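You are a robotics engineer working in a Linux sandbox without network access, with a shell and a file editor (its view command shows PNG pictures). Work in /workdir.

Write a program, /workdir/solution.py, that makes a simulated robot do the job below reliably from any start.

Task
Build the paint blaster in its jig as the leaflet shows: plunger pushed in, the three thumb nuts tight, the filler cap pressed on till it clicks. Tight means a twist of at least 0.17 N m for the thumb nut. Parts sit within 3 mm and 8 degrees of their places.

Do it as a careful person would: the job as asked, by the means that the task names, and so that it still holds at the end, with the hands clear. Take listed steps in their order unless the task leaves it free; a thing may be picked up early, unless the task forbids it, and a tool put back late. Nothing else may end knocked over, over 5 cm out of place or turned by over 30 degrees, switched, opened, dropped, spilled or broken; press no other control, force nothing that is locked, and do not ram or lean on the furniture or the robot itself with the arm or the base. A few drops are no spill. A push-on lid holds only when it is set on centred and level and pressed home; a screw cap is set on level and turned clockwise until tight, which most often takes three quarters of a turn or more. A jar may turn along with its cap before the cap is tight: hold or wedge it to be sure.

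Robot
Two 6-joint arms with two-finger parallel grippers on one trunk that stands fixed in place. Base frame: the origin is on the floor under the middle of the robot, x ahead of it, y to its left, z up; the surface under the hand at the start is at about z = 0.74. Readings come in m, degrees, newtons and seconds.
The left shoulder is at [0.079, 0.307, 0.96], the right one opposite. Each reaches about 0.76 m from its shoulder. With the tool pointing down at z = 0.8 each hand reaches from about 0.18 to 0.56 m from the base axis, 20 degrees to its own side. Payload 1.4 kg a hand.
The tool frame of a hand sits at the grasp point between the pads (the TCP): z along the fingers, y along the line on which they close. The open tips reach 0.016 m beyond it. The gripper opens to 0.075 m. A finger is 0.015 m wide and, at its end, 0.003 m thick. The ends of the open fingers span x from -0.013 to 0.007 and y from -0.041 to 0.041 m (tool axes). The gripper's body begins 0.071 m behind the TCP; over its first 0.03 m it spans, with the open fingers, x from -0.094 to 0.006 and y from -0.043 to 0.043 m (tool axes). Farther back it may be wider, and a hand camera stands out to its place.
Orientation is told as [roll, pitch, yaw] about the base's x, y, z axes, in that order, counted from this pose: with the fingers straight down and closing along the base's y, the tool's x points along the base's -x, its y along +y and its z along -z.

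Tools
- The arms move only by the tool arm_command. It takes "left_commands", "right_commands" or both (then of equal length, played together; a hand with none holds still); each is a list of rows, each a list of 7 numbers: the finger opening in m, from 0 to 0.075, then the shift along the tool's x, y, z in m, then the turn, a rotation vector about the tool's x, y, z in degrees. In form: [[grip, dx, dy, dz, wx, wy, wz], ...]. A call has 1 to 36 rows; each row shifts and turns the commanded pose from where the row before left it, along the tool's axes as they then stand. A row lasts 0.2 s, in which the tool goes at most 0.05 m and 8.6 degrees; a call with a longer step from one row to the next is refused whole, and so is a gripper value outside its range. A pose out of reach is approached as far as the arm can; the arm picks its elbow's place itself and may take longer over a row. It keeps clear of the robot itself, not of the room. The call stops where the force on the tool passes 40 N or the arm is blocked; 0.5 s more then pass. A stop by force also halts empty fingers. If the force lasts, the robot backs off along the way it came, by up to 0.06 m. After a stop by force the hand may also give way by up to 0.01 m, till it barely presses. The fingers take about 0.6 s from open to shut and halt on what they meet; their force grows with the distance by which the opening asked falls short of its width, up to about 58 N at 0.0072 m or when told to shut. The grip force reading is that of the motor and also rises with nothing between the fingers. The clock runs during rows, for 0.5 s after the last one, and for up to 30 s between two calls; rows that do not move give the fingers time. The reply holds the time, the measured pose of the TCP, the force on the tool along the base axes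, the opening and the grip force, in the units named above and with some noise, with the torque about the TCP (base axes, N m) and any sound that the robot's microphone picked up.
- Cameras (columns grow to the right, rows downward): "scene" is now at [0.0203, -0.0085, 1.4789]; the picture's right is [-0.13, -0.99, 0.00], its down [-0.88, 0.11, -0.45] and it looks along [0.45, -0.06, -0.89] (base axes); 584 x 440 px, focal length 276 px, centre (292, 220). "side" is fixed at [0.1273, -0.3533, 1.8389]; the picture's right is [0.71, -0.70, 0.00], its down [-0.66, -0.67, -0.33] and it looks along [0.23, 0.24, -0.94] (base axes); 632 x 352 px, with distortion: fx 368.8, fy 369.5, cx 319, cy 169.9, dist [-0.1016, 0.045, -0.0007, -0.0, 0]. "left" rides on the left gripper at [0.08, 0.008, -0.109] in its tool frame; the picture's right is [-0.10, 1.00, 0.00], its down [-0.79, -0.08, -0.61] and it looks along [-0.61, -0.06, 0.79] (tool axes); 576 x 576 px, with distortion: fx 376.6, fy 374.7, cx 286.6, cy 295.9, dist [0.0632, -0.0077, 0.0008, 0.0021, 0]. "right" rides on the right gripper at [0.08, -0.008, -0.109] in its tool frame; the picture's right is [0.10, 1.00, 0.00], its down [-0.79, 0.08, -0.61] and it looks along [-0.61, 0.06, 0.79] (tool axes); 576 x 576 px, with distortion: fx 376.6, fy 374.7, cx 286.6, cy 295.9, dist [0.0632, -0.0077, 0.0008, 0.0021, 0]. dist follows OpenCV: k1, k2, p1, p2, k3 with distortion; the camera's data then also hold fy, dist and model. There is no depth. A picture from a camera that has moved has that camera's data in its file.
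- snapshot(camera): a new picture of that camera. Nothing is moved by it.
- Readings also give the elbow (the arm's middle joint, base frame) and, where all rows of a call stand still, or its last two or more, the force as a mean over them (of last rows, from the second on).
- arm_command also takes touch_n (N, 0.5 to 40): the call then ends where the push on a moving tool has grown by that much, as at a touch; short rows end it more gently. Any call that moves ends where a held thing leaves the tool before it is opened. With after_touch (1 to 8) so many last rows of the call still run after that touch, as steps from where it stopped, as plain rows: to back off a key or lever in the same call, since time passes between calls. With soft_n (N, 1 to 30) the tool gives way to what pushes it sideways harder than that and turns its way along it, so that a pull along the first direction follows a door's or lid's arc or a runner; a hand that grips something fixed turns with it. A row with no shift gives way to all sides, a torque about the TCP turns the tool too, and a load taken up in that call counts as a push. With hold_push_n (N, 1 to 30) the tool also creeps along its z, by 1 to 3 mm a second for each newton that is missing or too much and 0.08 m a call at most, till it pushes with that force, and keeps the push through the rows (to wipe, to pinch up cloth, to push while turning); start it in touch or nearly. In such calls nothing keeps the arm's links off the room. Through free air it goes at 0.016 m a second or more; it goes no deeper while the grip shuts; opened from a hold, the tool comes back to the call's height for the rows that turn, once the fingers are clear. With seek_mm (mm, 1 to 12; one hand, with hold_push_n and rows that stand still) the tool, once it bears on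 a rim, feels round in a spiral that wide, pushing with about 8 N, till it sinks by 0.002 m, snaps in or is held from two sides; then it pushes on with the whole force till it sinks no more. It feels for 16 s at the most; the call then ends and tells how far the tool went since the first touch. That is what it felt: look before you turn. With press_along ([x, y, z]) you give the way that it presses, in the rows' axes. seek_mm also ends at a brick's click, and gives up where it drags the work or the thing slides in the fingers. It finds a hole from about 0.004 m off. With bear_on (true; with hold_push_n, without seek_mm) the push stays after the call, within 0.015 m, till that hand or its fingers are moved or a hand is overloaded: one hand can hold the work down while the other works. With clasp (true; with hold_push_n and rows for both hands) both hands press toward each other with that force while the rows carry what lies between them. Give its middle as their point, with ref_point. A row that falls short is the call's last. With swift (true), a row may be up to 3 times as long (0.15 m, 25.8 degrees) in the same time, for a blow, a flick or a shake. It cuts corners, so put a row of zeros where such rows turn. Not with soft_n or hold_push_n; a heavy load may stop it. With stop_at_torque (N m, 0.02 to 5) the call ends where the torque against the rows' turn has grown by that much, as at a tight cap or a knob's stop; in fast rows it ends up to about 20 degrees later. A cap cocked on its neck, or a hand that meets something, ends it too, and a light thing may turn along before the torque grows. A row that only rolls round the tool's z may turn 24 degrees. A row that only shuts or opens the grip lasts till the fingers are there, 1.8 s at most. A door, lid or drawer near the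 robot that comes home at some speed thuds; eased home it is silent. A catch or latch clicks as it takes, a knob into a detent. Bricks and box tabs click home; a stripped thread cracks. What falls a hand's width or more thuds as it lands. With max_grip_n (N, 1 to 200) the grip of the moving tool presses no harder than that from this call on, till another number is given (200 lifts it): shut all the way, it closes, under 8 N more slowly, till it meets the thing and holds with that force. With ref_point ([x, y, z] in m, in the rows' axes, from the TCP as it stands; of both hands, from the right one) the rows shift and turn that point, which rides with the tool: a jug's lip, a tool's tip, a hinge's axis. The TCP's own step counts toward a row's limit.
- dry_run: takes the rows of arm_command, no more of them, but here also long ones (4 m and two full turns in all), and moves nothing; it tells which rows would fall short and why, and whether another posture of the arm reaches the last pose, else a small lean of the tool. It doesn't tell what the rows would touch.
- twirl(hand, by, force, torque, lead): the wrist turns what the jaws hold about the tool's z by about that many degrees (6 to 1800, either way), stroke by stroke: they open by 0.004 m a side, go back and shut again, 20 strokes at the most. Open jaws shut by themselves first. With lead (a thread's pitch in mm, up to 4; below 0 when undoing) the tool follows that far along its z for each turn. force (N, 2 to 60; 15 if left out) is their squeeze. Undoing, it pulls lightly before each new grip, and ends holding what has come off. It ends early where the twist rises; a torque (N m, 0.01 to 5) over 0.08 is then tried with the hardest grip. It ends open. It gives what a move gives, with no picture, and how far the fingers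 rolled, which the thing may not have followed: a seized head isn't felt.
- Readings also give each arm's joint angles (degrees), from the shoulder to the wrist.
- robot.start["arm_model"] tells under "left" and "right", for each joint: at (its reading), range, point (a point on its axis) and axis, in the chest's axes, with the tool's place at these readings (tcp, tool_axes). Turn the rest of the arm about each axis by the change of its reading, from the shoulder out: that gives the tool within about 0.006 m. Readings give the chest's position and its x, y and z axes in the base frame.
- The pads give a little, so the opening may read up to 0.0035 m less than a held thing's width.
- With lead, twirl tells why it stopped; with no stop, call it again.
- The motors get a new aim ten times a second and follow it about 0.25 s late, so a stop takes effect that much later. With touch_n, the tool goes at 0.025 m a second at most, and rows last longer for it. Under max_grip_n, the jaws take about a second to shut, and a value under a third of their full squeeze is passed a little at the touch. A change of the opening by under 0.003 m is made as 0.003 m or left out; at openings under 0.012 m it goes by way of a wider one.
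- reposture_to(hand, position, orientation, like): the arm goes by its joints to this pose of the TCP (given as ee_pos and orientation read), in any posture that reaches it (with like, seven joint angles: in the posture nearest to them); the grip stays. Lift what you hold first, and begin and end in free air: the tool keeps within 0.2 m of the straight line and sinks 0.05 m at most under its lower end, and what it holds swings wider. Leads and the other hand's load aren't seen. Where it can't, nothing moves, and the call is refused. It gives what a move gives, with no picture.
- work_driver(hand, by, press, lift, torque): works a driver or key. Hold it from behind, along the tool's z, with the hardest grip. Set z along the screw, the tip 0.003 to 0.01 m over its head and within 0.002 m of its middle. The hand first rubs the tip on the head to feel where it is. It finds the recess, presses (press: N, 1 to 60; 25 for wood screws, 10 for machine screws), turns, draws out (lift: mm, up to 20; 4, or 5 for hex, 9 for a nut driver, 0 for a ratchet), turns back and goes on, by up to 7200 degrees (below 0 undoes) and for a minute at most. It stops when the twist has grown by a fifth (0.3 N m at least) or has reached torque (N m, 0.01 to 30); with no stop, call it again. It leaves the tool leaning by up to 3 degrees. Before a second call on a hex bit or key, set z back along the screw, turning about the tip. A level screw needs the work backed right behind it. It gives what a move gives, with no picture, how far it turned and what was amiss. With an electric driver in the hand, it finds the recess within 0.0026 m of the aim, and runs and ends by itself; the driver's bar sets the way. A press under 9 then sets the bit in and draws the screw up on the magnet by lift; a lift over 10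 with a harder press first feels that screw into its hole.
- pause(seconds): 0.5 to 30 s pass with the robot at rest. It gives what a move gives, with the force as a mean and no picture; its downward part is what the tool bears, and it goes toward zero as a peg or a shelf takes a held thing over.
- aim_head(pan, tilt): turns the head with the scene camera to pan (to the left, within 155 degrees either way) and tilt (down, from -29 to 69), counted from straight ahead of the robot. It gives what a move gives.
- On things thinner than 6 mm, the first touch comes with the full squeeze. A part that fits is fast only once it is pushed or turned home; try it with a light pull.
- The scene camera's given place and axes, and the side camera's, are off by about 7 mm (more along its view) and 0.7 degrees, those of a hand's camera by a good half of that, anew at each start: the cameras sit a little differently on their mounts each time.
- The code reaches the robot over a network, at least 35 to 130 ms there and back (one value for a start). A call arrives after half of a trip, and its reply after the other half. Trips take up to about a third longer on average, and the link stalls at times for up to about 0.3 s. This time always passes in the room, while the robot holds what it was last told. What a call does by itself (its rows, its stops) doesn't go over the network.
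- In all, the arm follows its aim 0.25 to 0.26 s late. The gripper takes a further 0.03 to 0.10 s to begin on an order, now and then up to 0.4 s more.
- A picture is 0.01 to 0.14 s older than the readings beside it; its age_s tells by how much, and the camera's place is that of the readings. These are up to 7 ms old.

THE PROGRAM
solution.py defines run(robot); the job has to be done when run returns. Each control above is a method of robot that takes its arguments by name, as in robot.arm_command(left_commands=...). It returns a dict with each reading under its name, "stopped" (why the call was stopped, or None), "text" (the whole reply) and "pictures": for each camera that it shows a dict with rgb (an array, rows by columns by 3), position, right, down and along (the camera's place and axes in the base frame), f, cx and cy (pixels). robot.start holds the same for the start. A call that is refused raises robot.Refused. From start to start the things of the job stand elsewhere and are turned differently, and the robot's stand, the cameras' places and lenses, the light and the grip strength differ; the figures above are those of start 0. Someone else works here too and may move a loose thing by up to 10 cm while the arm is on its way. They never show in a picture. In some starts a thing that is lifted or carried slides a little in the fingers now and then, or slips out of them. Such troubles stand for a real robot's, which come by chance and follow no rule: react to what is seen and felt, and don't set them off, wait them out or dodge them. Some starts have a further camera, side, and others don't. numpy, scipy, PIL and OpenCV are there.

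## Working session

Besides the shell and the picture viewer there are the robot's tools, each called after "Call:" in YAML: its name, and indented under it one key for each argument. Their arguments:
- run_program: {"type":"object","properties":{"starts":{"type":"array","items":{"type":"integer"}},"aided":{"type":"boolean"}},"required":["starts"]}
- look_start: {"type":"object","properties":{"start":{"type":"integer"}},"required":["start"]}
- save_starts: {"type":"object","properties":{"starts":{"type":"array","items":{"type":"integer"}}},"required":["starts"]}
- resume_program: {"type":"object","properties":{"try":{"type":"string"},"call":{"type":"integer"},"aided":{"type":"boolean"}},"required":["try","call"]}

Start 0 reads:
time_s: 0.0
left_ee_pos: [0.2976, 0.4084, 0.9936]
left_orientation: [0.3, -0.5, 0.4]
left_force: [0.0, 0.6, -0.2]
left_moment: [0.0, 0.01, 0.01]
left_gripper_width: 0.0749
left_finger_force: 0.1
left_joint angles: [-21.0, 5.9, 0.0, 95.2, 78.3, 90.1, -20.6]
left_elbow: [0.104, 0.317, 1.2229]
right_ee_pos: [0.2918, -0.2643, 1.0155]
right_orientation: [0.5, 0.2, 0.0]
right_force: [0.1, 0.2, 0.0]
right_moment: [0.02, 0.01, -0.02]
right_gripper_width: 0.0749
right_finger_force: 0.0
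right_joint angles: [7.1, 1.8, 0.0, 94.6, 83.6, 89.5, 7.1]
right_elbow: [0.0878, -0.296, 1.224]
chest position: [0.0, 0.0, 0.9599]
chest axes: [[1.0, 0.0, 0.0], [0.0, 1.0, 0.0], [0.0, 0.0, 1.0]]
head pan, tilt: [-7.3, 63.0]
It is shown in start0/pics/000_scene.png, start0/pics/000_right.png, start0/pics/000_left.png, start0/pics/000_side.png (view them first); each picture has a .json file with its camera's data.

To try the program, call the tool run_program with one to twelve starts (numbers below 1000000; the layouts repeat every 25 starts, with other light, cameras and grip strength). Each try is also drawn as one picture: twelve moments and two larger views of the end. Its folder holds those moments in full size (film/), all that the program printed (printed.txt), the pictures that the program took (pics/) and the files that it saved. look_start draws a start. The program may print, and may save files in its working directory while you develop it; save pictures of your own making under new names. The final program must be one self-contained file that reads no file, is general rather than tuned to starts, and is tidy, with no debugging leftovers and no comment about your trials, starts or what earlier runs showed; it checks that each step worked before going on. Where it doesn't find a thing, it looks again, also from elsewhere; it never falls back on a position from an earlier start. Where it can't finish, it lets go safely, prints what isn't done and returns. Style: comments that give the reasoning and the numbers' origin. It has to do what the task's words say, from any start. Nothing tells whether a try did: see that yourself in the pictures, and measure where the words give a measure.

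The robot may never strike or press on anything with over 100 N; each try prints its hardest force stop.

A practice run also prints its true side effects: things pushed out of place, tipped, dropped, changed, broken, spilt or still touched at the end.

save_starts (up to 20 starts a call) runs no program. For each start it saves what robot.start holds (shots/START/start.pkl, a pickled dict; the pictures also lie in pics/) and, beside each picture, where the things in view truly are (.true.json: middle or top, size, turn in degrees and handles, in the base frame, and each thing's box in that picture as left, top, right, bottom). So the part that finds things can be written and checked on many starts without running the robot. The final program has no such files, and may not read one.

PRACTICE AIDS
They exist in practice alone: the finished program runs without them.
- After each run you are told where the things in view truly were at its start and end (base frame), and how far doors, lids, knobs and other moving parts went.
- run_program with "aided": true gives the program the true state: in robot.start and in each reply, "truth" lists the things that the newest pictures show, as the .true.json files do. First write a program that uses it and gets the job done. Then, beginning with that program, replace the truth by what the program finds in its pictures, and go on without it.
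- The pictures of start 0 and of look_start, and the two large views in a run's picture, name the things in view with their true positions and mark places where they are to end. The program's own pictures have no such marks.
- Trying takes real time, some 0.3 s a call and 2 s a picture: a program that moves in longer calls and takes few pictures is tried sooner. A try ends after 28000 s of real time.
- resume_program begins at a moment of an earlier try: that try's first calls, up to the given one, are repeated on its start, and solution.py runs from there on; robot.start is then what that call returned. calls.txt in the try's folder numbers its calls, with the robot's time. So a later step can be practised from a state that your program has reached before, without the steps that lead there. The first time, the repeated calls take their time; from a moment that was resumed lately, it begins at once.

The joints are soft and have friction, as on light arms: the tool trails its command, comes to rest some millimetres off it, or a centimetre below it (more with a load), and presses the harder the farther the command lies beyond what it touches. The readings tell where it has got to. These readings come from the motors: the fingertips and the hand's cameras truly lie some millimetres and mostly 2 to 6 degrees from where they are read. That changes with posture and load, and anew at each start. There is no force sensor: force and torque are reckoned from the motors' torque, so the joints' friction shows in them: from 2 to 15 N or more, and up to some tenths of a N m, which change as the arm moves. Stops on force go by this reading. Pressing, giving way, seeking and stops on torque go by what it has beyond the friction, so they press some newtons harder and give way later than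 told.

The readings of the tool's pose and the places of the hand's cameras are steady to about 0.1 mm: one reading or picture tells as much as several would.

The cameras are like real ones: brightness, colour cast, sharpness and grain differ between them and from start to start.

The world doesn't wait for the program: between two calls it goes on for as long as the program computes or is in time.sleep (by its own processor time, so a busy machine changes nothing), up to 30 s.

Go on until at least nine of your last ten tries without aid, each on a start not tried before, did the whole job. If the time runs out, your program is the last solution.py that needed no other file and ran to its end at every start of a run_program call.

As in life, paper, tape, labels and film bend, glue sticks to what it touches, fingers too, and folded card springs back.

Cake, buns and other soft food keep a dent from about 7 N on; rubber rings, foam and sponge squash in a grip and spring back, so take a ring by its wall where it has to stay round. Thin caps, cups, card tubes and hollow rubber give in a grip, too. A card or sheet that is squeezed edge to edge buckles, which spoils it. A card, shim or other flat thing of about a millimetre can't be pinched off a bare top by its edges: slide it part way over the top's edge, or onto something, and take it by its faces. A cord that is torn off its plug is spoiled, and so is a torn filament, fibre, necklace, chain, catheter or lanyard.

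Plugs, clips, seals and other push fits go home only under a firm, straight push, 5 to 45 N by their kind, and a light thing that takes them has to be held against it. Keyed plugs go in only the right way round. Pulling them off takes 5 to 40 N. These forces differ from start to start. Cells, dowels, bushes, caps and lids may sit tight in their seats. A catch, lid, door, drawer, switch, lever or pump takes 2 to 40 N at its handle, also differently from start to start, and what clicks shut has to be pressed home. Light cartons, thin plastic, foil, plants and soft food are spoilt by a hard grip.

```bash
cd /workdir; ls -laR . | head -50; cat start0/pics/*.json | head -150; nproc; free -g; python3 --version
```

```text
.:
total 16
drwxr-xr-x  4 agent agent 4096 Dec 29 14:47 .
drwxr-xr-x 22 root  root  4096 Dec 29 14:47 ..
drwxr-xr-x  2 agent agent 4096 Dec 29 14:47 pics
drwxr-xr-x  3 agent agent 4096 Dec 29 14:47 start0

./pics:
total 8
drwxr-xr-x 2 agent agent 4096 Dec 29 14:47 .
drwxr-xr-x 4 agent agent 4096 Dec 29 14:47 ..

./start0:
total 12
drwxr-xr-x 3 agent agent 4096 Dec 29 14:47 .
drwxr-xr-x 4 agent agent 4096 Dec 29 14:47 ..
drwxr-xr-x 2 agent agent 4096 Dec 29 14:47 pics

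./start0/pics:
total 1504
drwxr-xr-x 2 agent agent   4096 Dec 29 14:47 .
drwxr-xr-x 3 agent agent   4096 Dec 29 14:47 ..
-rw-r--r-- 1 agent agent    275 Jan  1  1970 000_left.json
-rw-r--r-- 1 agent agent 380657 Jan  1  1970 000_left.png
-rw-r--r-- 1 agent agent    275 Jan  1  1970 000_right.json
-rw-r--r-- 1 agent agent 380087 Jan  1  1970 000_right.png
-rw-r--r-- 1 agent agent    199 Jan  1  1970 000_scene.json
-rw-r--r-- 1 agent agent 385240 Jan  1  1970 000_scene.png
-rw-r--r-- 1 agent agent    275 Jan  1  1970 000_side.json
-rw-r--r-- 1 agent agent 360714 Jan  1  1970 000_side.png
{"position": [0.2162, 0.4152, 1.1027], "right": [0.0917, 0.9957, 0.0078], "down": [0.7824, -0.0769, 0.618], "along": [0.616, -0.0506, -0.7861], "f": 376.6, "cx": 286.6, "cy": 295.9, "fy": 374.7, "dist": [0.0632, -0.0077, 0.0008, 0.0021, 0], "model": "radial", "age_s": 0.043}{"position": [0.2117, -0.2729, 1.1251], "right": [-0.0974, 0.9952, 0.0093], "down": [0.7891, 0.0716, 0.61], "along": [0.6065, 0.0668, -0.7923], "f": 376.6, "cx": 286.6, "cy": 295.9, "fy": 374.7, "dist": [0.0632, -0.0077, 0.0008, 0.0021, 0], "model": "radial", "age_s": 0.041}{"position": [0.0203, -0.0085, 1.4789], "right": [-0.1264, -0.992, 0.0], "down": [-0.8841, 0.1126, -0.4535], "along": [0.4499, -0.0573, -0.8912], "f": 276.1, "cx": 292.0, "cy": 220.0, "age_s": 0.023}{"position": [0.1273, -0.3533, 1.8389], "right": [0.7118, -0.7024, 0.0], "down": [-0.6629, -0.6718, -0.3305], "along": [0.2321, 0.2353, -0.9438], "f": 368.8, "cx": 319.0, "cy": 169.9, "fy": 369.5, "dist": [-0.1016, 0.045, -0.0007, -0.0, 0], "model": "radial", "age_s": 0.082}2
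               total        used        free      shared  buff/cache   available
Mem:               3           0           3           0           0           3
Swap:              0           0           0
Python 3.13.15
```

View /workdir/start0/pics/000_scene.png

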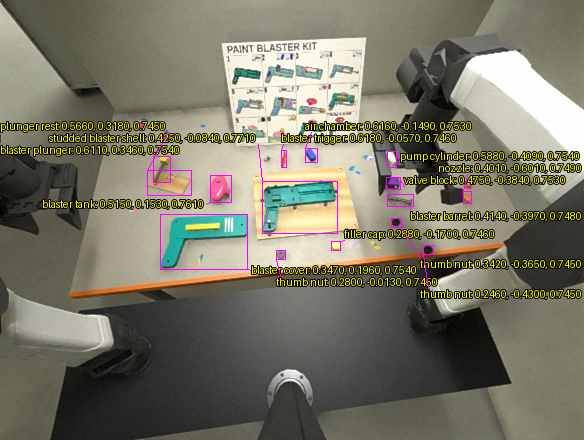

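View /workdir/start0/pics/000_right.png

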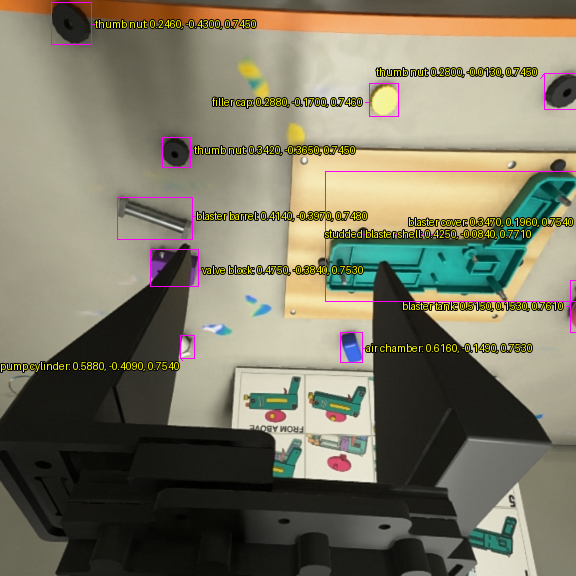

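View /workdir/start0/pics/000_left.png

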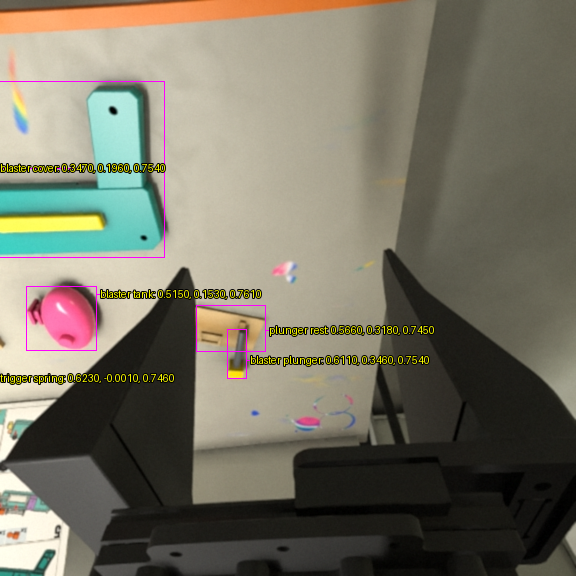

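View /workdir/start0/pics/000_side.png

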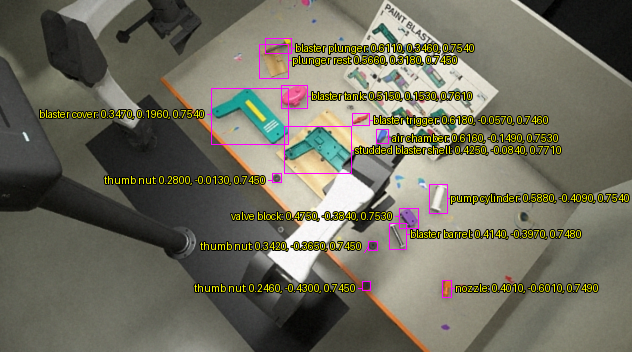

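Call:
save_starts:
  starts: [0,1,2,3,4,5,6,7,8,9,10,11,12,13,14,15,16,17,18,19]

```text
shots/0: start.pkl, pics/000_scene.true.json, pics/000_right.true.json, pics/000_left.true.json, pics/000_side.true.json
shots/1: start.pkl, pics/000_scene.true.json, pics/000_right.true.json, pics/000_left.true.json, pics/000_side.true.json
shots/2: start.pkl, pics/000_scene.true.json, pics/000_right.true.json, pics/000_left.true.json, pics/000_side.true.json
shots/3: start.pkl, pics/000_scene.true.json, pics/000_right.true.json, pics/000_left.true.json, pics/000_side.true.json
shots/4: start.pkl, pics/000_scene.true.json, pics/000_right.true.json, pics/000_left.true.json, pics/000_side.true.json
shots/5: start.pkl, pics/000_scene.true.json, pics/000_right.true.json, pics/000_left.true.json, pics/000_side.true.json
shots/6: start.pkl, pics/000_scene.true.json, pics/000_right.true.json, pics/000_left.true.json, pics/000_side.true.json
shots/7: start.pkl, pics/000_scene.true.json, pics/000_right.true.json, pics/000_left.true.json, pics/000_side.true.json
shots/8: start.pkl, pics/000_scene.true.json, pics/000_right.true.json, pics/000_left.true.json, pics/000_side.true.json
shots/9: start.pkl, pics/000_scene.true.json, pics/000_right.true.json, pics/000_left.true.json, pics/000_side.true.json
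shots/10: start.pkl, pics/000_scene.true.json, pics/000_right.true.json, pics/000_left.true.json, pics/000_side.true.json
shots/11: start.pkl, pics/000_scene.true.json, pics/000_right.true.json, pics/000_left.true.json, pics/000_side.true.json
shots/12: start.pkl, pics/000_scene.true.json, pics/000_right.true.json, pics/000_left.true.json, pics/000_side.true.json
shots/13: start.pkl, pics/000_scene.true.json, pics/000_right.true.json, pics/000_left.true.json, pics/000_side.true.json
shots/14: start.pkl, pics/000_scene.true.json, pics/000_right.true.json, pics/000_left.true.json, pics/000_side.true.json
shots/15: start.pkl, pics/000_scene.true.json, pics/000_right.true.json, pics/000_left.true.json, pics/000_side.true.json
shots/16: start.pkl, pics/000_scene.true.json, pics/000_right.true.json, pics/000_left.true.json, pics/000_side.true.json
shots/17: start.pkl, pics/000_scene.true.json, pics/000_right.true.json, pics/000_left.true.json, pics/000_side.true.json
shots/18: start.pkl, pics/000_scene.true.json, pics/000_right.true.json, pics/000_left.true.json, pics/000_side.true.json
shots/19: start.pkl, pics/000_scene.true.json, pics/000_right.true.json, pics/000_left.true.json, pics/000_side.true.json
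```

Call:
look_start:
  start: 1

```text
time_s: 0.0
left_ee_pos: [0.2717, 0.0315, 0.9642]
left_orientation: [-0.1, -0.5, -0.2]
left_force: [-0.4, 0.5, 0.8]
left_moment: [0.01, -0.01, 0.02]
left_gripper_width: 0.0749
left_finger_force: 0.0
left_joint angles: [46.5, 21.6, 0.0, 82.3, 75.7, 90.3, 46.3]
left_elbow: [0.141, 0.2151, 1.2062]
right_ee_pos: [0.192, -0.5234, 0.9643]
right_orientation: [-0.5, 0.0, -0.1]
right_force: [-0.2, -0.1, -0.9]
right_moment: [0.01, 0.01, -0.04]
right_gripper_width: 0.0749
right_finger_force: 0.1
right_joint angles: [-51.6, 2.4, 0.0, 105.7, 71.5, 90.3, -51.5]
right_elbow: [0.079, -0.3239, 1.224]
chest position: [0.0001, -0.0001, 0.9599]
chest axes: [[1.0, 0.0, 0.0], [0.0, 1.0, 0.0], [0.0, 0.0, 1.0]]
head pan, tilt: [1.6, 58.5]
pictures: runs/002_start1/pics/000_scene.png, runs/002_start1/pics/000_right.png, runs/002_start1/pics/000_left.png, runs/002_start1/pics/000_side.png
```

```bash
cd /workdir; ls shots/0 shots/0/pics; python3 -c "
import json
for c in ['scene']:
    d=json.load(open(f'shots/0/pics/000_{c}.true.json'))
    print(json.dumps(d,indent=0).replace('\n',' '))
import pickle
s=pickle.load(open('shots/0/start.pkl','rb'))
for k,v in s.items():
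    if k=='pictures':
        for c,p in v.items(): print(c,{a:(b if a!='rgb' else b.shape) for a,b in p.items()})
    else: print(k,v)
"; pip list 2>/dev/null
```

```text
shots/0:
pics
start.pkl

shots/0/pics:
000_left.json
000_left.png
000_left.true.json
000_right.json
000_right.png
000_right.true.json
000_scene.json
000_scene.png
000_scene.true.json
000_side.json
000_side.png
000_side.true.json
{ "time_s": 0.0, "things": [ { "name": "pump cylinder", "centre": [ 0.588, -0.409, 0.754 ], "size": [ 0.08, 0.028, 0.028 ], "yaw": 24.0, "tilt": 0, "foot_top_z": [ 0.74, 0.768 ], "box": [ 387, 151, 396, 167 ] }, { "name": "blaster plunger", "centre": [ 0.611, 0.346, 0.754 ], "size": [ 0.096, 0.022, 0.022 ], "yaw": -15.0, "tilt": 3, "foot_top_z": [ 0.74, 0.768 ], "box": [ 153, 156, 170, 182 ] }, { "name": "valve block", "centre": [ 0.475, -0.384, 0.753 ], "size": [ 0.035, 0.05, 0.025 ], "yaw": 169.0, "tilt": 0, "foot_top_z": [ 0.74, 0.765 ], "box": [ 386, 177, 400, 189 ] }, { "name": "blaster barrel", "centre": [ 0.414, -0.397, 0.748 ], "size": [ 0.074, 0.016, 0.016 ], "yaw": -111.0, "tilt": 0, "foot_top_z": [ 0.74, 0.756 ], "box": [ 387, 194, 413, 206 ] }, { "name": "nozzle", "centre": [ 0.401, -0.601, 0.749 ], "size": [ 0.045, 0.018, 0.018 ], "yaw": -147.0, "tilt": 0, "foot_top_z": [ 0.74, 0.758 ], "box": [ 463, 191, 471, 203 ] }, { "name": "blaster trigger", "centre": [ 0.618, -0.057, 0.746 ], "size": [ 0.016, 0.063, 0.012 ], "yaw": 73.0, "tilt": 0, "foot_top_z": [ 0.74, 0.752 ], "box": [ 281, 150, 286, 167 ] }, { "name": "trigger spring", "centre": [ 0.623, -0.001, 0.746 ], "size": [ 0.022, 0.013, 0.013 ], "yaw": -49.0, "tilt": 0, "foot_top_z": [ 0.74, 0.753 ] }, { "name": "air chamber", "centre": [ 0.616, -0.149, 0.753 ], "size": [ 0.022, 0.042, 0.026 ], "yaw": -68.0, "tilt":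 0, "foot_top_z": [ 0.74, 0.766 ], "box": [ 305, 148, 317, 162 ] }, { "name": "blaster tank", "centre": [ 0.515, 0.153, 0.761 ], "size": [ 0.096, 0.062, 0.042 ], "yaw": -11.0, "tilt": 0, "foot_top_z": [ 0.74, 0.782 ], "box": [ 210, 175, 231, 202 ] }, { "name": "blaster cover", "centre": [ 0.347, 0.196, 0.754 ], "size": [ 0.233, 0.15, 0.027 ], "yaw": -93.0, "tilt": 0, "foot_top_z": [ 0.74, 0.767 ], "box": [ 160, 214, 247, 269 ] }, { "name": "filler cap", "centre": [ 0.288, -0.17, 0.746 ], "size": [ 0.023, 0.023, 0.012 ], "yaw": -65.0, "tilt": 0, "foot_top_z": [ 0.74, 0.752 ], "box": [ 331, 241, 340, 250 ] }, { "name": "thumb nut", "centre": [ 0.342, -0.365, 0.745 ], "size": [ 0.024, 0.024, 0.011 ], "yaw": 109.0, "tilt": 0, "foot_top_z": [ 0.74, 0.751 ], "box": [ 391, 218, 401, 227 ] }, { "name": "thumb nut", "centre": [ 0.28, -0.013, 0.745 ], "size": [ 0.024, 0.024, 0.011 ], "yaw": -135.0, "tilt": 0, "foot_top_z": [ 0.74, 0.751 ], "box": [ 276, 250, 285, 259 ] }, { "name": "thumb nut", "centre": [ 0.246, -0.43, 0.745 ], "size": [ 0.024, 0.024, 0.011 ], "yaw": -69.0, "tilt": 0, "foot_top_z": [ 0.74, 0.751 ], "box": [ 423, 245, 433, 254 ] }, { "name": "studded blaster shell", "centre": [ 0.425, -0.084, 0.771 ], "size": [ 0.233, 0.15, 0.045 ], "yaw": -90.0, "tilt": 0, "foot_top_z": [ 0.748, 0.793 ], "box": [ 262, 181, 337, 233 ] }, { "name": "plunger rest", "centre": [ 0.566, 0.318, 0.745 ], "size": [ 0.124, 0.064, 0.011 ], "yaw": -113.0, "tilt": 0, "foot_top_z": [ 0.74, 0.751 ], "box": [ 147, 170, 191, 195 ] } ] }
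stopped None
text time_s: 0.0
left_ee_pos: [0.2976, 0.4084, 0.9936]
left_orientation: [0.3, -0.5, 0.4]
left_force: [0.0, 0.6, -0.2]
left_moment: [0.0, 0.01, 0.01]
left_gripper_width: 0.0749
left_finger_force: 0.1
left_joint angles: [-21.0, 5.9, 0.0, 95.2, 78.3, 90.1, -20.6]
left_elbow: [0.104, 0.317, 1.2229]
right_ee_pos: [0.2918, -0.2643, 1.0155]
right_orientation: [0.5, 0.2, 0.0]
right_force: [0.1, 0.2, 0.0]
right_moment: [0.02, 0.01, -0.02]
right_gripper_width: 0.0749
right_finger_force: 0.0
right_joint angles: [7.1, 1.8, 0.0, 94.6, 83.6, 89.5, 7.1]
right_elbow: [0.0878, -0.296, 1.224]
chest position: [0.0, 0.0, 0.9599]
chest axes: [[1.0, 0.0, 0.0], [0.0, 1.0, 0.0], [0.0, 0.0, 1.0]]
head pan, tilt: [-7.3, 63.0]
time_s 0.0
left_ee_pos [0.2976, 0.4084, 0.9936]
left_orientation [0.3, -0.5, 0.4]
left_force [0.0, 0.6, -0.2]
left_moment [0.0, 0.01, 0.01]
left_gripper_width 0.0749
left_finger_force 0.1
left_joint angles [-21.0, 5.9, 0.0, 95.2, 78.3, 90.1, -20.6]
left_elbow [0.104, 0.317, 1.2229]
right_ee_pos [0.2918, -0.2643, 1.0155]
right_orientation [0.5, 0.2, 0.0]
right_force [0.1, 0.2, 0.0]
right_moment [0.02, 0.01, -0.02]
right_gripper_width 0.0749
right_finger_force 0.0
right_joint angles [7.1, 1.8, 0.0, 94.6, 83.6, 89.5, 7.1]
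right_elbow [0.0878, -0.296, 1.224]
chest position [0.0, 0.0, 0.9599]
chest axes [[1.0, 0.0, 0.0], [0.0, 1.0, 0.0], [0.0, 0.0, 1.0]]
head pan, tilt [-7.3, 63.0]
scene {'position': array([ 0.0203, -0.0085,  1.4789]), 'right': array([-0.1264, -0.992 ,  0.    ]), 'down': array([-0.8841,  0.1126, -0.4535]), 'along': array([ 0.4499, -0.0573, -0.8912]), 'f': 276.1, 'cx': 292.0, 'cy': 220.0, 'age_s': 0.023, 'rgb': (440, 584, 3)}
right {'position': array([ 0.2117, -0.2729,  1.1251]), 'right': array([-0.0974,  0.9952,  0.0093]), 'down': array([0.7891, 0.0716, 0.61  ]), 'along': array([ 0.6065,  0.0668, -0.7923]), 'f': 376.6, 'cx': 286.6, 'cy': 295.9, 'fy': 374.7, 'dist': array([ 0.0632, -0.0077,  0.0008,  0.0021,  0.    ]), 'model': 'radial', 'age_s': 0.041, 'rgb': (576, 576, 3)}
left {'position': array([0.2162, 0.4152, 1.1027]), 'right': array([0.0917, 0.9957, 0.0078]), 'down': array([ 0.7824, -0.0769,  0.618 ]), 'along': array([ 0.616 , -0.0506, -0.7861]), 'f': 376.6, 'cx': 286.6, 'cy': 295.9, 'fy': 374.7, 'dist': array([ 0.0632, -0.0077,  0.0008,  0.0021,  0.    ]), 'model': 'radial', 'age_s': 0.043, 'rgb': (576, 576, 3)}
side {'position': array([ 0.1273, -0.3533,  1.8389]), 'right': array([ 0.7118, -0.7024,  0.    ]), 'down': array([-0.6629, -0.6718, -0.3305]), 'along': array([ 0.2321,  0.2353, -0.9438]), 'f': 368.8, 'cx': 319.0, 'cy': 169.9, 'fy': 369.5, 'dist': array([-0.1016,  0.045 , -0.0007, -0.    ,  0.    ]), 'model': 'radial', 'age_s': 0.082, 'rgb': (352, 632, 3)}
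arm_model {'left': {'at': [-21.0, 5.93, 0.0, 95.2, 78.29, 90.14, -20.64], 'range': [[-148.0, 173.0], [-88.0, 118.0], [0.0, 0.0], [2.0, 175.0], [-88.0, 88.0], [2.0, 178.0], [-118.0, 118.0]], 'point': [[0.06, 0.3, -0.0409], [0.0787, 0.3071, 0.0], [0.0787, 0.3071, 0.0], [0.1041, 0.3169, 0.2626], [0.3394, 0.4072, 0.2742], [0.3769, 0.4216, 0.2006], [0.3404, 0.4077, 0.1649]], 'axis': [[0.0, 0.0, -1.0], [-0.3583, 0.9336, 0.0], [0.0, 0.0, 0.0], [-0.3583, 0.9336, 0.0], [-0.3583, 0.9336, 0.0], [0.9336, 0.3583, 0.0103], [-0.0087, -0.006, 0.9999]], 'slides': [False, False, False, False, False, False, False], 'tcp': [0.2975, 0.4082, 0.0335], 'tool_axes': [[-0.9999, -0.0063, -0.0088], [-0.0063, 1.0, 0.0059], [0.0087, 0.006, -0.9999]]}, 'right': {'at': [7.09, 1.83, 0.0, 94.63, 83.63, 89.51, 7.08], 'range': [[-148.0, 173.0], [-88.0, 118.0], [0.0, 0.0], [2.0, 175.0], [-88.0, 88.0], [2.0, 178.0], [-118.0, 118.0]], 'point': [[0.06, -0.3, -0.0409], [0.0798, -0.2975, 0.0], [0.0798, -0.2975, 0.0], [0.0882, -0.2965, 0.2639], [0.3365, -0.2656, 0.2959], [0.3756, -0.2608, 0.2218], [0.3363, -0.2653, 0.1866]], 'axis': [[0.0, 0.0, 1.0], [-0.1234, 0.9924, 0.0], [0.0, 0.0, 0.0], [-0.1234, 0.9924, 0.0], [-0.1234, 0.9924, 0.0], [-0.9924, -0.1234, 0.0017], [-0.0028, 0.0082, -1.0]], 'slides': [False, False, False, False, False, False, False], 'tcp': [0.2919, -0.2643, 0.0557], 'tool_axes': [[-1.0, -0.0002, 0.0028], [-0.0001, 1.0, 0.0082], [-0.0028, 0.0082, -1.0]]}}
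```

View /workdir/runs/002_start1/pics/000_scene.png

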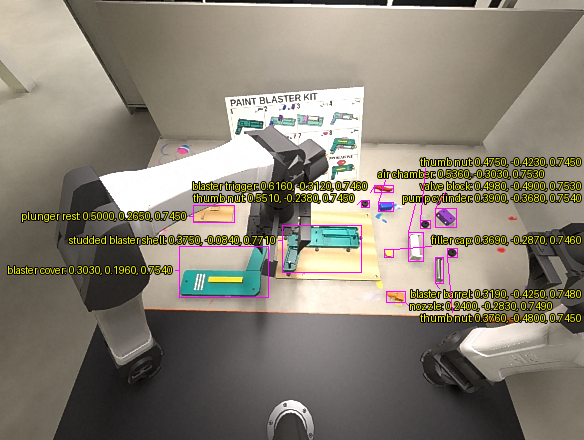

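Call:
save_starts:
  starts: [20,21,22,23,24,25,26,27,28,29]

```text
shots/20: start.pkl, pics/000_scene.true.json, pics/000_right.true.json, pics/000_left.true.json, pics/000_side.true.json
shots/21: start.pkl, pics/000_scene.true.json, pics/000_right.true.json, pics/000_left.true.json, pics/000_side.true.json
shots/22: start.pkl, pics/000_scene.true.json, pics/000_right.true.json, pics/000_left.true.json, pics/000_side.true.json
shots/23: start.pkl, pics/000_scene.true.json, pics/000_right.true.json, pics/000_left.true.json, pics/000_side.true.json
shots/24: start.pkl, pics/000_scene.true.json, pics/000_right.true.json, pics/000_left.true.json, pics/000_side.true.json
shots/25: start.pkl, pics/000_scene.true.json, pics/000_right.true.json, pics/000_left.true.json, pics/000_side.true.json
shots/26: start.pkl, pics/000_scene.true.json, pics/000_right.true.json, pics/000_left.true.json, pics/000_side.true.json
shots/27: start.pkl, pics/000_scene.true.json, pics/000_right.true.json, pics/000_left.true.json, pics/000_side.true.json
shots/28: start.pkl, pics/000_scene.true.json, pics/000_right.true.json, pics/000_left.true.json, pics/000_side.true.json
shots/29: start.pkl, pics/000_scene.true.json, pics/000_right.true.json, pics/000_left.true.json, pics/000_side.true.json
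```

```bash
cd /workdir; mkdir -p dev tmp; cat > dev/truth.py <<'E'
import json,glob,pickle,numpy as np
def truth(s):
    out=[]
    for f in sorted(glob.glob(f'/workdir/shots/{s}/pics/*.true.json')):
        for t in json.load(open(f))['things']:
            if not any(o['name']==t['name'] and o['centre']==t['centre'] for o in out): out.append(t)
    return out
def start(s): return pickle.load(open(f'/workdir/shots/{s}/start.pkl','rb'))
E
cd dev; python3 -c "
from truth import *
import collections
D=collections.defaultdict(list)
for s in range(20):
    for t in truth(s): D[t['name']].append((s,t['centre'],t['size'],t['yaw'],t['tilt'],[k for k in t if k not in ('name','centre','size','yaw','tilt','foot_top_z','box')]))
for n,l in D.items():
    print(n,len(l), set(tuple(x[2]) for x in l))
    print('  '+' '.join(f'{x[0]}:({x[1][0]:.2f},{x[1][1]:.2f},{x[3]:.0f}'+(f',t{x[4]}' if x[4] else '')+')' for x in l))
    print('  z',set(x[1][2] for x in l))
"
```

```text
pump cylinder 20 {(0.08, 0.028, 0.028)}
  0:(0.59,-0.41,24) 1:(0.39,-0.37,-8) 2:(0.60,-0.34,72) 3:(0.65,-0.14,158) 4:(0.61,-0.06,-79) 5:(0.58,-0.36,77) 6:(0.36,-0.30,79) 7:(0.51,-0.28,-36) 8:(0.73,-0.30,-73) 9:(0.57,-0.52,18) 10:(0.36,-0.24,5) 11:(0.59,-0.16,-99) 12:(0.59,-0.14,137) 13:(0.40,-0.36,110) 14:(0.57,-0.36,-26) 15:(0.50,-0.49,-35) 16:(0.54,-0.41,80) 17:(0.56,-0.14,153) 18:(0.55,-0.32,1) 19:(0.59,-0.11,-37)
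  z {0.754}
blaster plunger 20 {(0.096, 0.022, 0.022)}
  0:(0.61,0.35,-15,t3) 1:(0.51,0.41,-14,t4) 2:(0.59,0.43,-95,t21) 3:(0.72,0.45,109,t4) 4:(0.48,0.30,79,t4) 5:(0.57,0.17,-71,t4) 6:(0.61,0.40,171,t8) 7:(0.74,0.17,164,t4) 8:(0.57,0.42,154,t4) 9:(0.67,0.27,-127,t4) 10:(0.63,0.32,-54,t4) 11:(0.50,0.22,93,t4) 12:(0.70,0.38,102,t4) 13:(0.56,0.26,-85,t4) 14:(0.73,0.44,-35,t4) 15:(0.61,0.44,144,t4) 16:(0.69,0.27,-175,t8) 17:(0.62,0.34,-10,t8) 18:(0.55,0.38,103,t4) 19:(0.72,0.42,-38,t4)
  z {0.754, 0.749, 0.752, 0.75}
valve block 20 {(0.035, 0.05, 0.025)}
  0:(0.47,-0.38,169) 1:(0.50,-0.49,121) 2:(0.44,-0.45,97) 3:(0.61,-0.33,121) 4:(0.48,-0.27,46) 5:(0.47,-0.32,69) 6:(0.59,-0.38,-53) 7:(0.66,-0.42,126) 8:(0.50,-0.40,-152) 9:(0.52,-0.32,-99) 10:(0.48,-0.32,117) 11:(0.50,-0.20,125) 12:(0.43,-0.24,-37) 13:(0.58,-0.18,136) 14:(0.55,-0.26,161) 15:(0.35,-0.31,105) 16:(0.67,-0.07,1) 17:(0.29,-0.10,-65) 18:(0.42,-0.24,-103) 19:(0.36,-0.20,-129)
  z {0.753}
blaster barrel 20 {(0.074, 0.016, 0.016)}
  0:(0.41,-0.40,-111) 1:(0.32,-0.42,166) 2:(0.49,-0.30,6) 3:(0.50,-0.29,-148) 4:(0.34,-0.44,106) 5:(0.46,-0.24,70) 6:(0.52,-0.23,148) 7:(0.40,-0.41,130) 8:(0.34,-0.21,-172) 9:(0.30,-0.34,33) 10:(0.27,-0.21,-44) 11:(0.65,-0.27,-87) 12:(0.38,-0.34,74) 13:(0.23,-0.29,-133) 14:(0.42,-0.19,47) 15:(0.43,-0.21,-153) 16:(0.61,-0.46,-132) 17:(0.66,-0.23,-127) 18:(0.67,-0.43,-25) 19:(0.30,-0.28,-162)
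  z {0.748}
nozzle 20 {(0.045, 0.018, 0.018)}
  0:(0.40,-0.60,-147) 1:(0.24,-0.28,74) 2:(0.35,-0.38,-126) 3:(0.33,-0.10,129) 4:(0.61,-0.14,152) 5:(0.24,-0.15,146) 6:(0.28,-0.15,-129) 7:(0.35,-0.26,49) 8:(0.48,-0.22,173) 9:(0.44,-0.32,102) 10:(0.27,-0.31,-77) 11:(0.38,-0.22,-168) 12:(0.33,-0.08,-64) 13:(0.48,-0.21,-100) 14:(0.56,-0.43,-175) 15:(0.50,-0.27,79) 16:(0.69,-0.47,-19) 17:(0.48,-0.32,75) 18:(0.47,-0.40,3) 19:(0.48,-0.27,-85)
  z {0.749}
blaster trigger 20 {(0.016, 0.063, 0.012)}
  0:(0.62,-0.06,73) 1:(0.62,-0.31,-14) 2:(0.42,-0.26,-164) 3:(0.55,-0.12,-161) 4:(0.68,-0.37,30) 5:(0.23,-0.00,-145) 6:(0.41,-0.52,179) 7:(0.29,-0.26,153) 8:(0.56,-0.24,-175) 9:(0.23,-0.22,-56) 10:(0.48,-0.15,85) 11:(0.38,-0.35,64) 12:(0.67,0.13,-4) 13:(0.29,-0.26,180) 14:(0.67,-0.06,-139) 15:(0.57,-0.20,-40) 16:(0.38,-0.45,-170) 17:(0.62,0.03,83) 18:(0.52,-0.48,-125) 19:(0.29,0.06,-27)
  z {0.746}
trigger spring 20 {(0.022, 0.013, 0.013)}
  0:(0.62,-0.00,-49) 1:(0.41,0.35,-115) 2:(0.51,0.15,-169) 3:(0.54,0.29,136) 4:(0.64,0.10,-178) 5:(0.61,0.34,106) 6:(0.65,0.26,-152) 7:(0.33,0.13,18) 8:(0.67,0.25,-139) 9:(0.42,0.25,-45) 10:(0.53,0.27,-58) 11:(0.61,0.25,-36) 12:(0.70,0.23,146) 13:(0.44,0.25,-97) 14:(0.68,0.11,31) 15:(0.53,0.23,-135) 16:(0.54,0.20,-72) 17:(0.52,0.25,-11) 18:(0.65,0.17,-140) 19:(0.52,0.31,68)
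  z {0.746, 0.751}
air chamber 20 {(0.022, 0.042, 0.026)}
  0:(0.62,-0.15,-68) 1:(0.54,-0.30,-172) 2:(0.46,-0.37,-59) 3:(0.47,-0.15,49) 4:(0.37,-0.23,-2) 5:(0.55,-0.24,56) 6:(0.63,-0.46,-145) 7:(0.61,-0.29,136) 8:(0.62,-0.25,-73) 9:(0.40,-0.47,144) 10:(0.60,-0.09,-178) 11:(0.56,-0.33,46) 12:(0.56,-0.28,-109) 13:(0.25,-0.02,-119) 14:(0.34,-0.15,158) 15:(0.42,-0.38,-87) 16:(0.34,-0.23,-112) 17:(0.36,-0.40,17) 18:(0.44,-0.33,77) 19:(0.58,0.09,19)
  z {0.753}
blaster tank 20 {(0.096, 0.062, 0.042)}
  0:(0.52,0.15,-11) 1:(0.49,0.12,153) 2:(0.60,0.18,-156) 3:(0.66,0.29,-93) 4:(0.26,0.01,-119) 5:(0.40,0.39,63) 6:(0.56,0.18,-134) 7:(0.57,0.18,-148) 8:(0.61,0.10,123) 9:(0.49,0.12,-96) 10:(0.24,0.18,-101) 11:(0.59,0.17,-112) 12:(0.58,0.31,-90) 13:(0.57,0.13,155) 14:(0.58,0.22,91) 15:(0.22,0.11,162) 16:(0.62,0.15,-2) 17:(0.60,0.17,-93) 18:(0.66,-0.00,-93) 19:(0.37,0.33,-105)
  z {0.761}
blaster cover 20 {(0.233, 0.15, 0.027)}
  0:(0.35,0.20,-93) 1:(0.30,0.20,91) 2:(0.40,0.30,-103) 3:(0.42,0.40,91) 4:(0.35,0.34,-91) 5:(0.23,0.31,-101) 6:(0.38,0.27,98) 7:(0.37,0.29,-119) 8:(0.38,0.33,-69) 9:(0.28,0.21,-95) 10:(0.28,0.37,-88) 11:(0.34,0.32,-98) 12:(0.43,0.44,-78) 13:(0.29,0.41,-115) 14:(0.42,0.39,94) 15:(0.30,0.43,-132) 16:(0.39,0.27,85) 17:(0.34,0.34,-84) 18:(0.41,0.25,88) 19:(0.41,0.56,89)
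  z {0.754}
filler cap 20 {(0.023, 0.023, 0.012)}
  0:(0.29,-0.17,-65) 1:(0.37,-0.29,-104) 2:(0.36,-0.26,-113) 3:(0.35,-0.18,-96) 4:(0.43,-0.38,77) 5:(0.54,-0.19,105) 6:(0.48,-0.31,-7) 7:(0.29,-0.44,-28) 8:(0.32,-0.31,73) 9:(0.23,-0.36,-1) 10:(0.56,-0.19,-83) 11:(0.48,-0.30,19) 12:(0.69,-0.01,-106) 13:(0.39,-0.16,-28) 14:(0.42,-0.42,-116) 15:(0.60,-0.02,48) 16:(0.46,-0.35,52) 17:(0.27,-0.28,-125) 18:(0.36,-0.25,-68) 19:(0.40,-0.14,-171)
  z {0.746}
thumb nut 60 {(0.024, 0.024, 0.011)}
  0:(0.34,-0.36,109) 0:(0.28,-0.01,-135) 0:(0.25,-0.43,-69) 1:(0.55,-0.24,-101) 1:(0.38,-0.48,137) 1:(0.47,-0.42,-131) 2:(0.34,0.14,-11) 2:(0.31,-0.05,-37) 2:(0.35,-0.14,109) 3:(0.34,0.12,-83) 3:(0.34,0.06,-108) 3:(0.45,-0.10,173) 4:(0.56,-0.23,-12) 4:(0.49,-0.34,-152) 4:(0.58,-0.30,35) 5:(0.36,-0.24,-55) 5:(0.56,-0.08,-6) 5:(0.45,-0.43,-16) 6:(0.29,-0.03,-51) 6:(0.36,-0.41,72) 6:(0.47,-0.42,-170) 7:(0.43,-0.49,98) 7:(0.62,-0.22,-68) 7:(0.38,-0.49,-19) 8:(0.27,-0.07,-61) 8:(0.46,-0.28,-22) 8:(0.48,-0.17,77) 9:(0.29,-0.42,32) 9:(0.23,-0.46,64) 9:(0.35,-0.56,-178) 10:(0.57,0.04,138) 10:(0.22,-0.02,160) 10:(0.28,-0.40,129) 11:(0.29,-0.17,-69) 11:(0.32,-0.30,157) 11:(0.41,-0.28,-54) 12:(0.53,-0.21,-139) 12:(0.39,-0.15,-82) 12:(0.49,-0.14,110) 13:(0.57,0.03,-149) 13:(0.40,-0.24,-64) 13:(0.27,-0.16,-144) 14:(0.34,0.03,74) 14:(0.53,-0.19,-119) 14:(0.37,-0.26,32) 15:(0.60,-0.07,-173) 15:(0.23,-0.00,163) 15:(0.23,-0.37,-116) 16:(0.45,-0.28,51) 16:(0.34,0.01,-76) 16:(0.35,-0.31,-152) 17:(0.29,0.01,75) 17:(0.47,-0.13,-51) 17:(0.57,-0.23,-32) 18:(0.34,-0.05,-49) 18:(0.52,-0.27,97) 18:(0.35,-0.35,-116) 19:(0.32,-0.07,-133) 19:(0.59,-0.34,104) 19:(0.45,-0.18,-175)
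  z {0.745}
studded blaster shell 20 {(0.233, 0.15, 0.045)}
  0:(0.42,-0.08,-90) 1:(0.38,-0.08,-90) 2:(0.47,-0.03,-90) 3:(0.47,0.12,-90) 4:(0.42,0.02,-90) 5:(0.38,0.02,-90) 6:(0.42,-0.03,-90) 7:(0.42,-0.03,-90) 8:(0.42,0.02,-90) 9:(0.38,-0.08,-90) 10:(0.38,0.07,-90) 11:(0.42,0.02,-90) 12:(0.47,0.12,-90) 13:(0.38,0.07,-90) 14:(0.47,0.02,-90) 15:(0.38,0.02,-90) 16:(0.47,-0.03,-90) 17:(0.42,0.07,-90) 18:(0.47,-0.03,-90) 19:(0.42,0.12,-90)
  z {0.771}
plunger rest 13 {(0.124, 0.064, 0.011)}
  0:(0.57,0.32,-113) 1:(0.50,0.27,-90) 3:(0.60,0.47,-90) 5:(0.50,0.36,-90) 6:(0.55,0.37,-107) 9:(0.50,0.27,-90) 10:(0.50,0.41,-90) 11:(0.55,0.36,-90) 12:(0.60,0.47,-90) 15:(0.50,0.36,-90) 17:(0.65,0.38,-53) 18:(0.60,0.32,-90) 19:(0.55,0.47,-90)
  z {0.745}
```

```bash
cd /workdir; python3 -c "
import cv2,numpy as np,sys
sys.path.insert(0,'dev')
from truth import *
ims=[]
for s in range(12):
    p=start(s)['pictures']
    print(s,{k:v['rgb'].shape for k,v in p.items()},p['scene']['f'],p['left']['f'],p['left'].get('dist'), p['scene']['position'])
    ims.append(p['scene']['rgb'][:,:,::-1])
cv2.imwrite('tmp/a.png',np.vstack([np.hstack(ims[i*3:i*3+3]) for i in range(2)]))
cv2.imwrite('tmp/b.png',np.vstack([np.hstack(ims[i*3:i*3+3]) for i in range(2,4)]))
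im=ims[0][20:290,130:490]
cv2.imwrite('tmp/c.png',cv2.resize(im,None,fx=4,fy=4,interpolation=cv2.INTER_CUBIC))
"
```

```text
0 {'scene': (440, 584, 3), 'right': (576, 576, 3), 'left': (576, 576, 3), 'side': (352, 632, 3)} 276.1 376.6 [ 0.0632 -0.0077  0.0008  0.0021  0.    ] [ 0.0203 -0.0085  1.4789]
1 {'scene': (440, 584, 3), 'right': (576, 576, 3), 'left': (576, 576, 3), 'side': (352, 632, 3)} 267.6 376.6 [ 0.0632 -0.0077  0.0008  0.0021  0.    ] [0.0266 0.002  1.4844]
2 {'scene': (440, 584, 3), 'right': (576, 576, 3), 'left': (576, 576, 3), 'side': (352, 632, 3)} 244.9 376.6 [ 0.0632 -0.0077  0.0008  0.0021  0.    ] [0.0149 0.0041 1.4741]
3 {'scene': (440, 584, 3), 'right': (576, 576, 3), 'left': (576, 576, 3), 'side': (352, 632, 3)} 264.9 376.6 [ 0.0632 -0.0077  0.0008  0.0021  0.    ] [0.0312 0.0161 1.4914]
4 {'scene': (440, 584, 3), 'right': (576, 576, 3), 'left': (576, 576, 3), 'side': (352, 632, 3)} 286.9 376.6 [ 0.0632 -0.0077  0.0008  0.0021  0.    ] [0.0222 0.0026 1.4801]
5 {'scene': (440, 584, 3), 'right': (576, 576, 3), 'left': (576, 576, 3), 'side': (352, 632, 3)} 268.6 376.6 [ 0.0632 -0.0077  0.0008  0.0021  0.    ] [0.0194 0.0062 1.4779]
6 {'scene': (440, 584, 3), 'right': (576, 576, 3), 'left': (576, 576, 3), 'side': (352, 632, 3)} 242.6 376.6 [ 0.0632 -0.0077  0.0008  0.0021  0.    ] [ 0.0225 -0.0081  1.4808]
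7 {'scene': (440, 584, 3), 'right': (576, 576, 3), 'left': (576, 576, 3), 'side': (352, 632, 3)} 227.1 376.6 [ 0.0632 -0.0077  0.0008  0.0021  0.    ] [ 0.0235 -0.002   1.4813]
8 {'scene': (440, 584, 3), 'right': (576, 576, 3), 'left': (576, 576, 3), 'side': (352, 632, 3)} 294.1 376.6 [ 0.0632 -0.0077  0.0008  0.0021  0.    ] [0.021  0.0081 1.4791]
9 {'scene': (440, 584, 3), 'right': (576, 576, 3), 'left': (576, 576, 3), 'side': (352, 632, 3)} 236.5 376.6 [ 0.0632 -0.0077  0.0008  0.0021  0.    ] [ 0.0194 -0.0085  1.4781]
10 {'scene': (440, 584, 3), 'right': (576, 576, 3), 'left': (576, 576, 3), 'side': (352, 632, 3)} 268.3 376.6 [ 0.0632 -0.0077  0.0008  0.0021  0.    ] [0.0199 0.0081 1.4785]
11 {'scene': (440, 584, 3), 'right': (576, 576, 3), 'left': (576, 576, 3), 'side': (352, 632, 3)} 289.8 376.6 [ 0.0632 -0.0077  0.0008  0.0021  0.    ] [0.0218 0.0117 1.4807]
```

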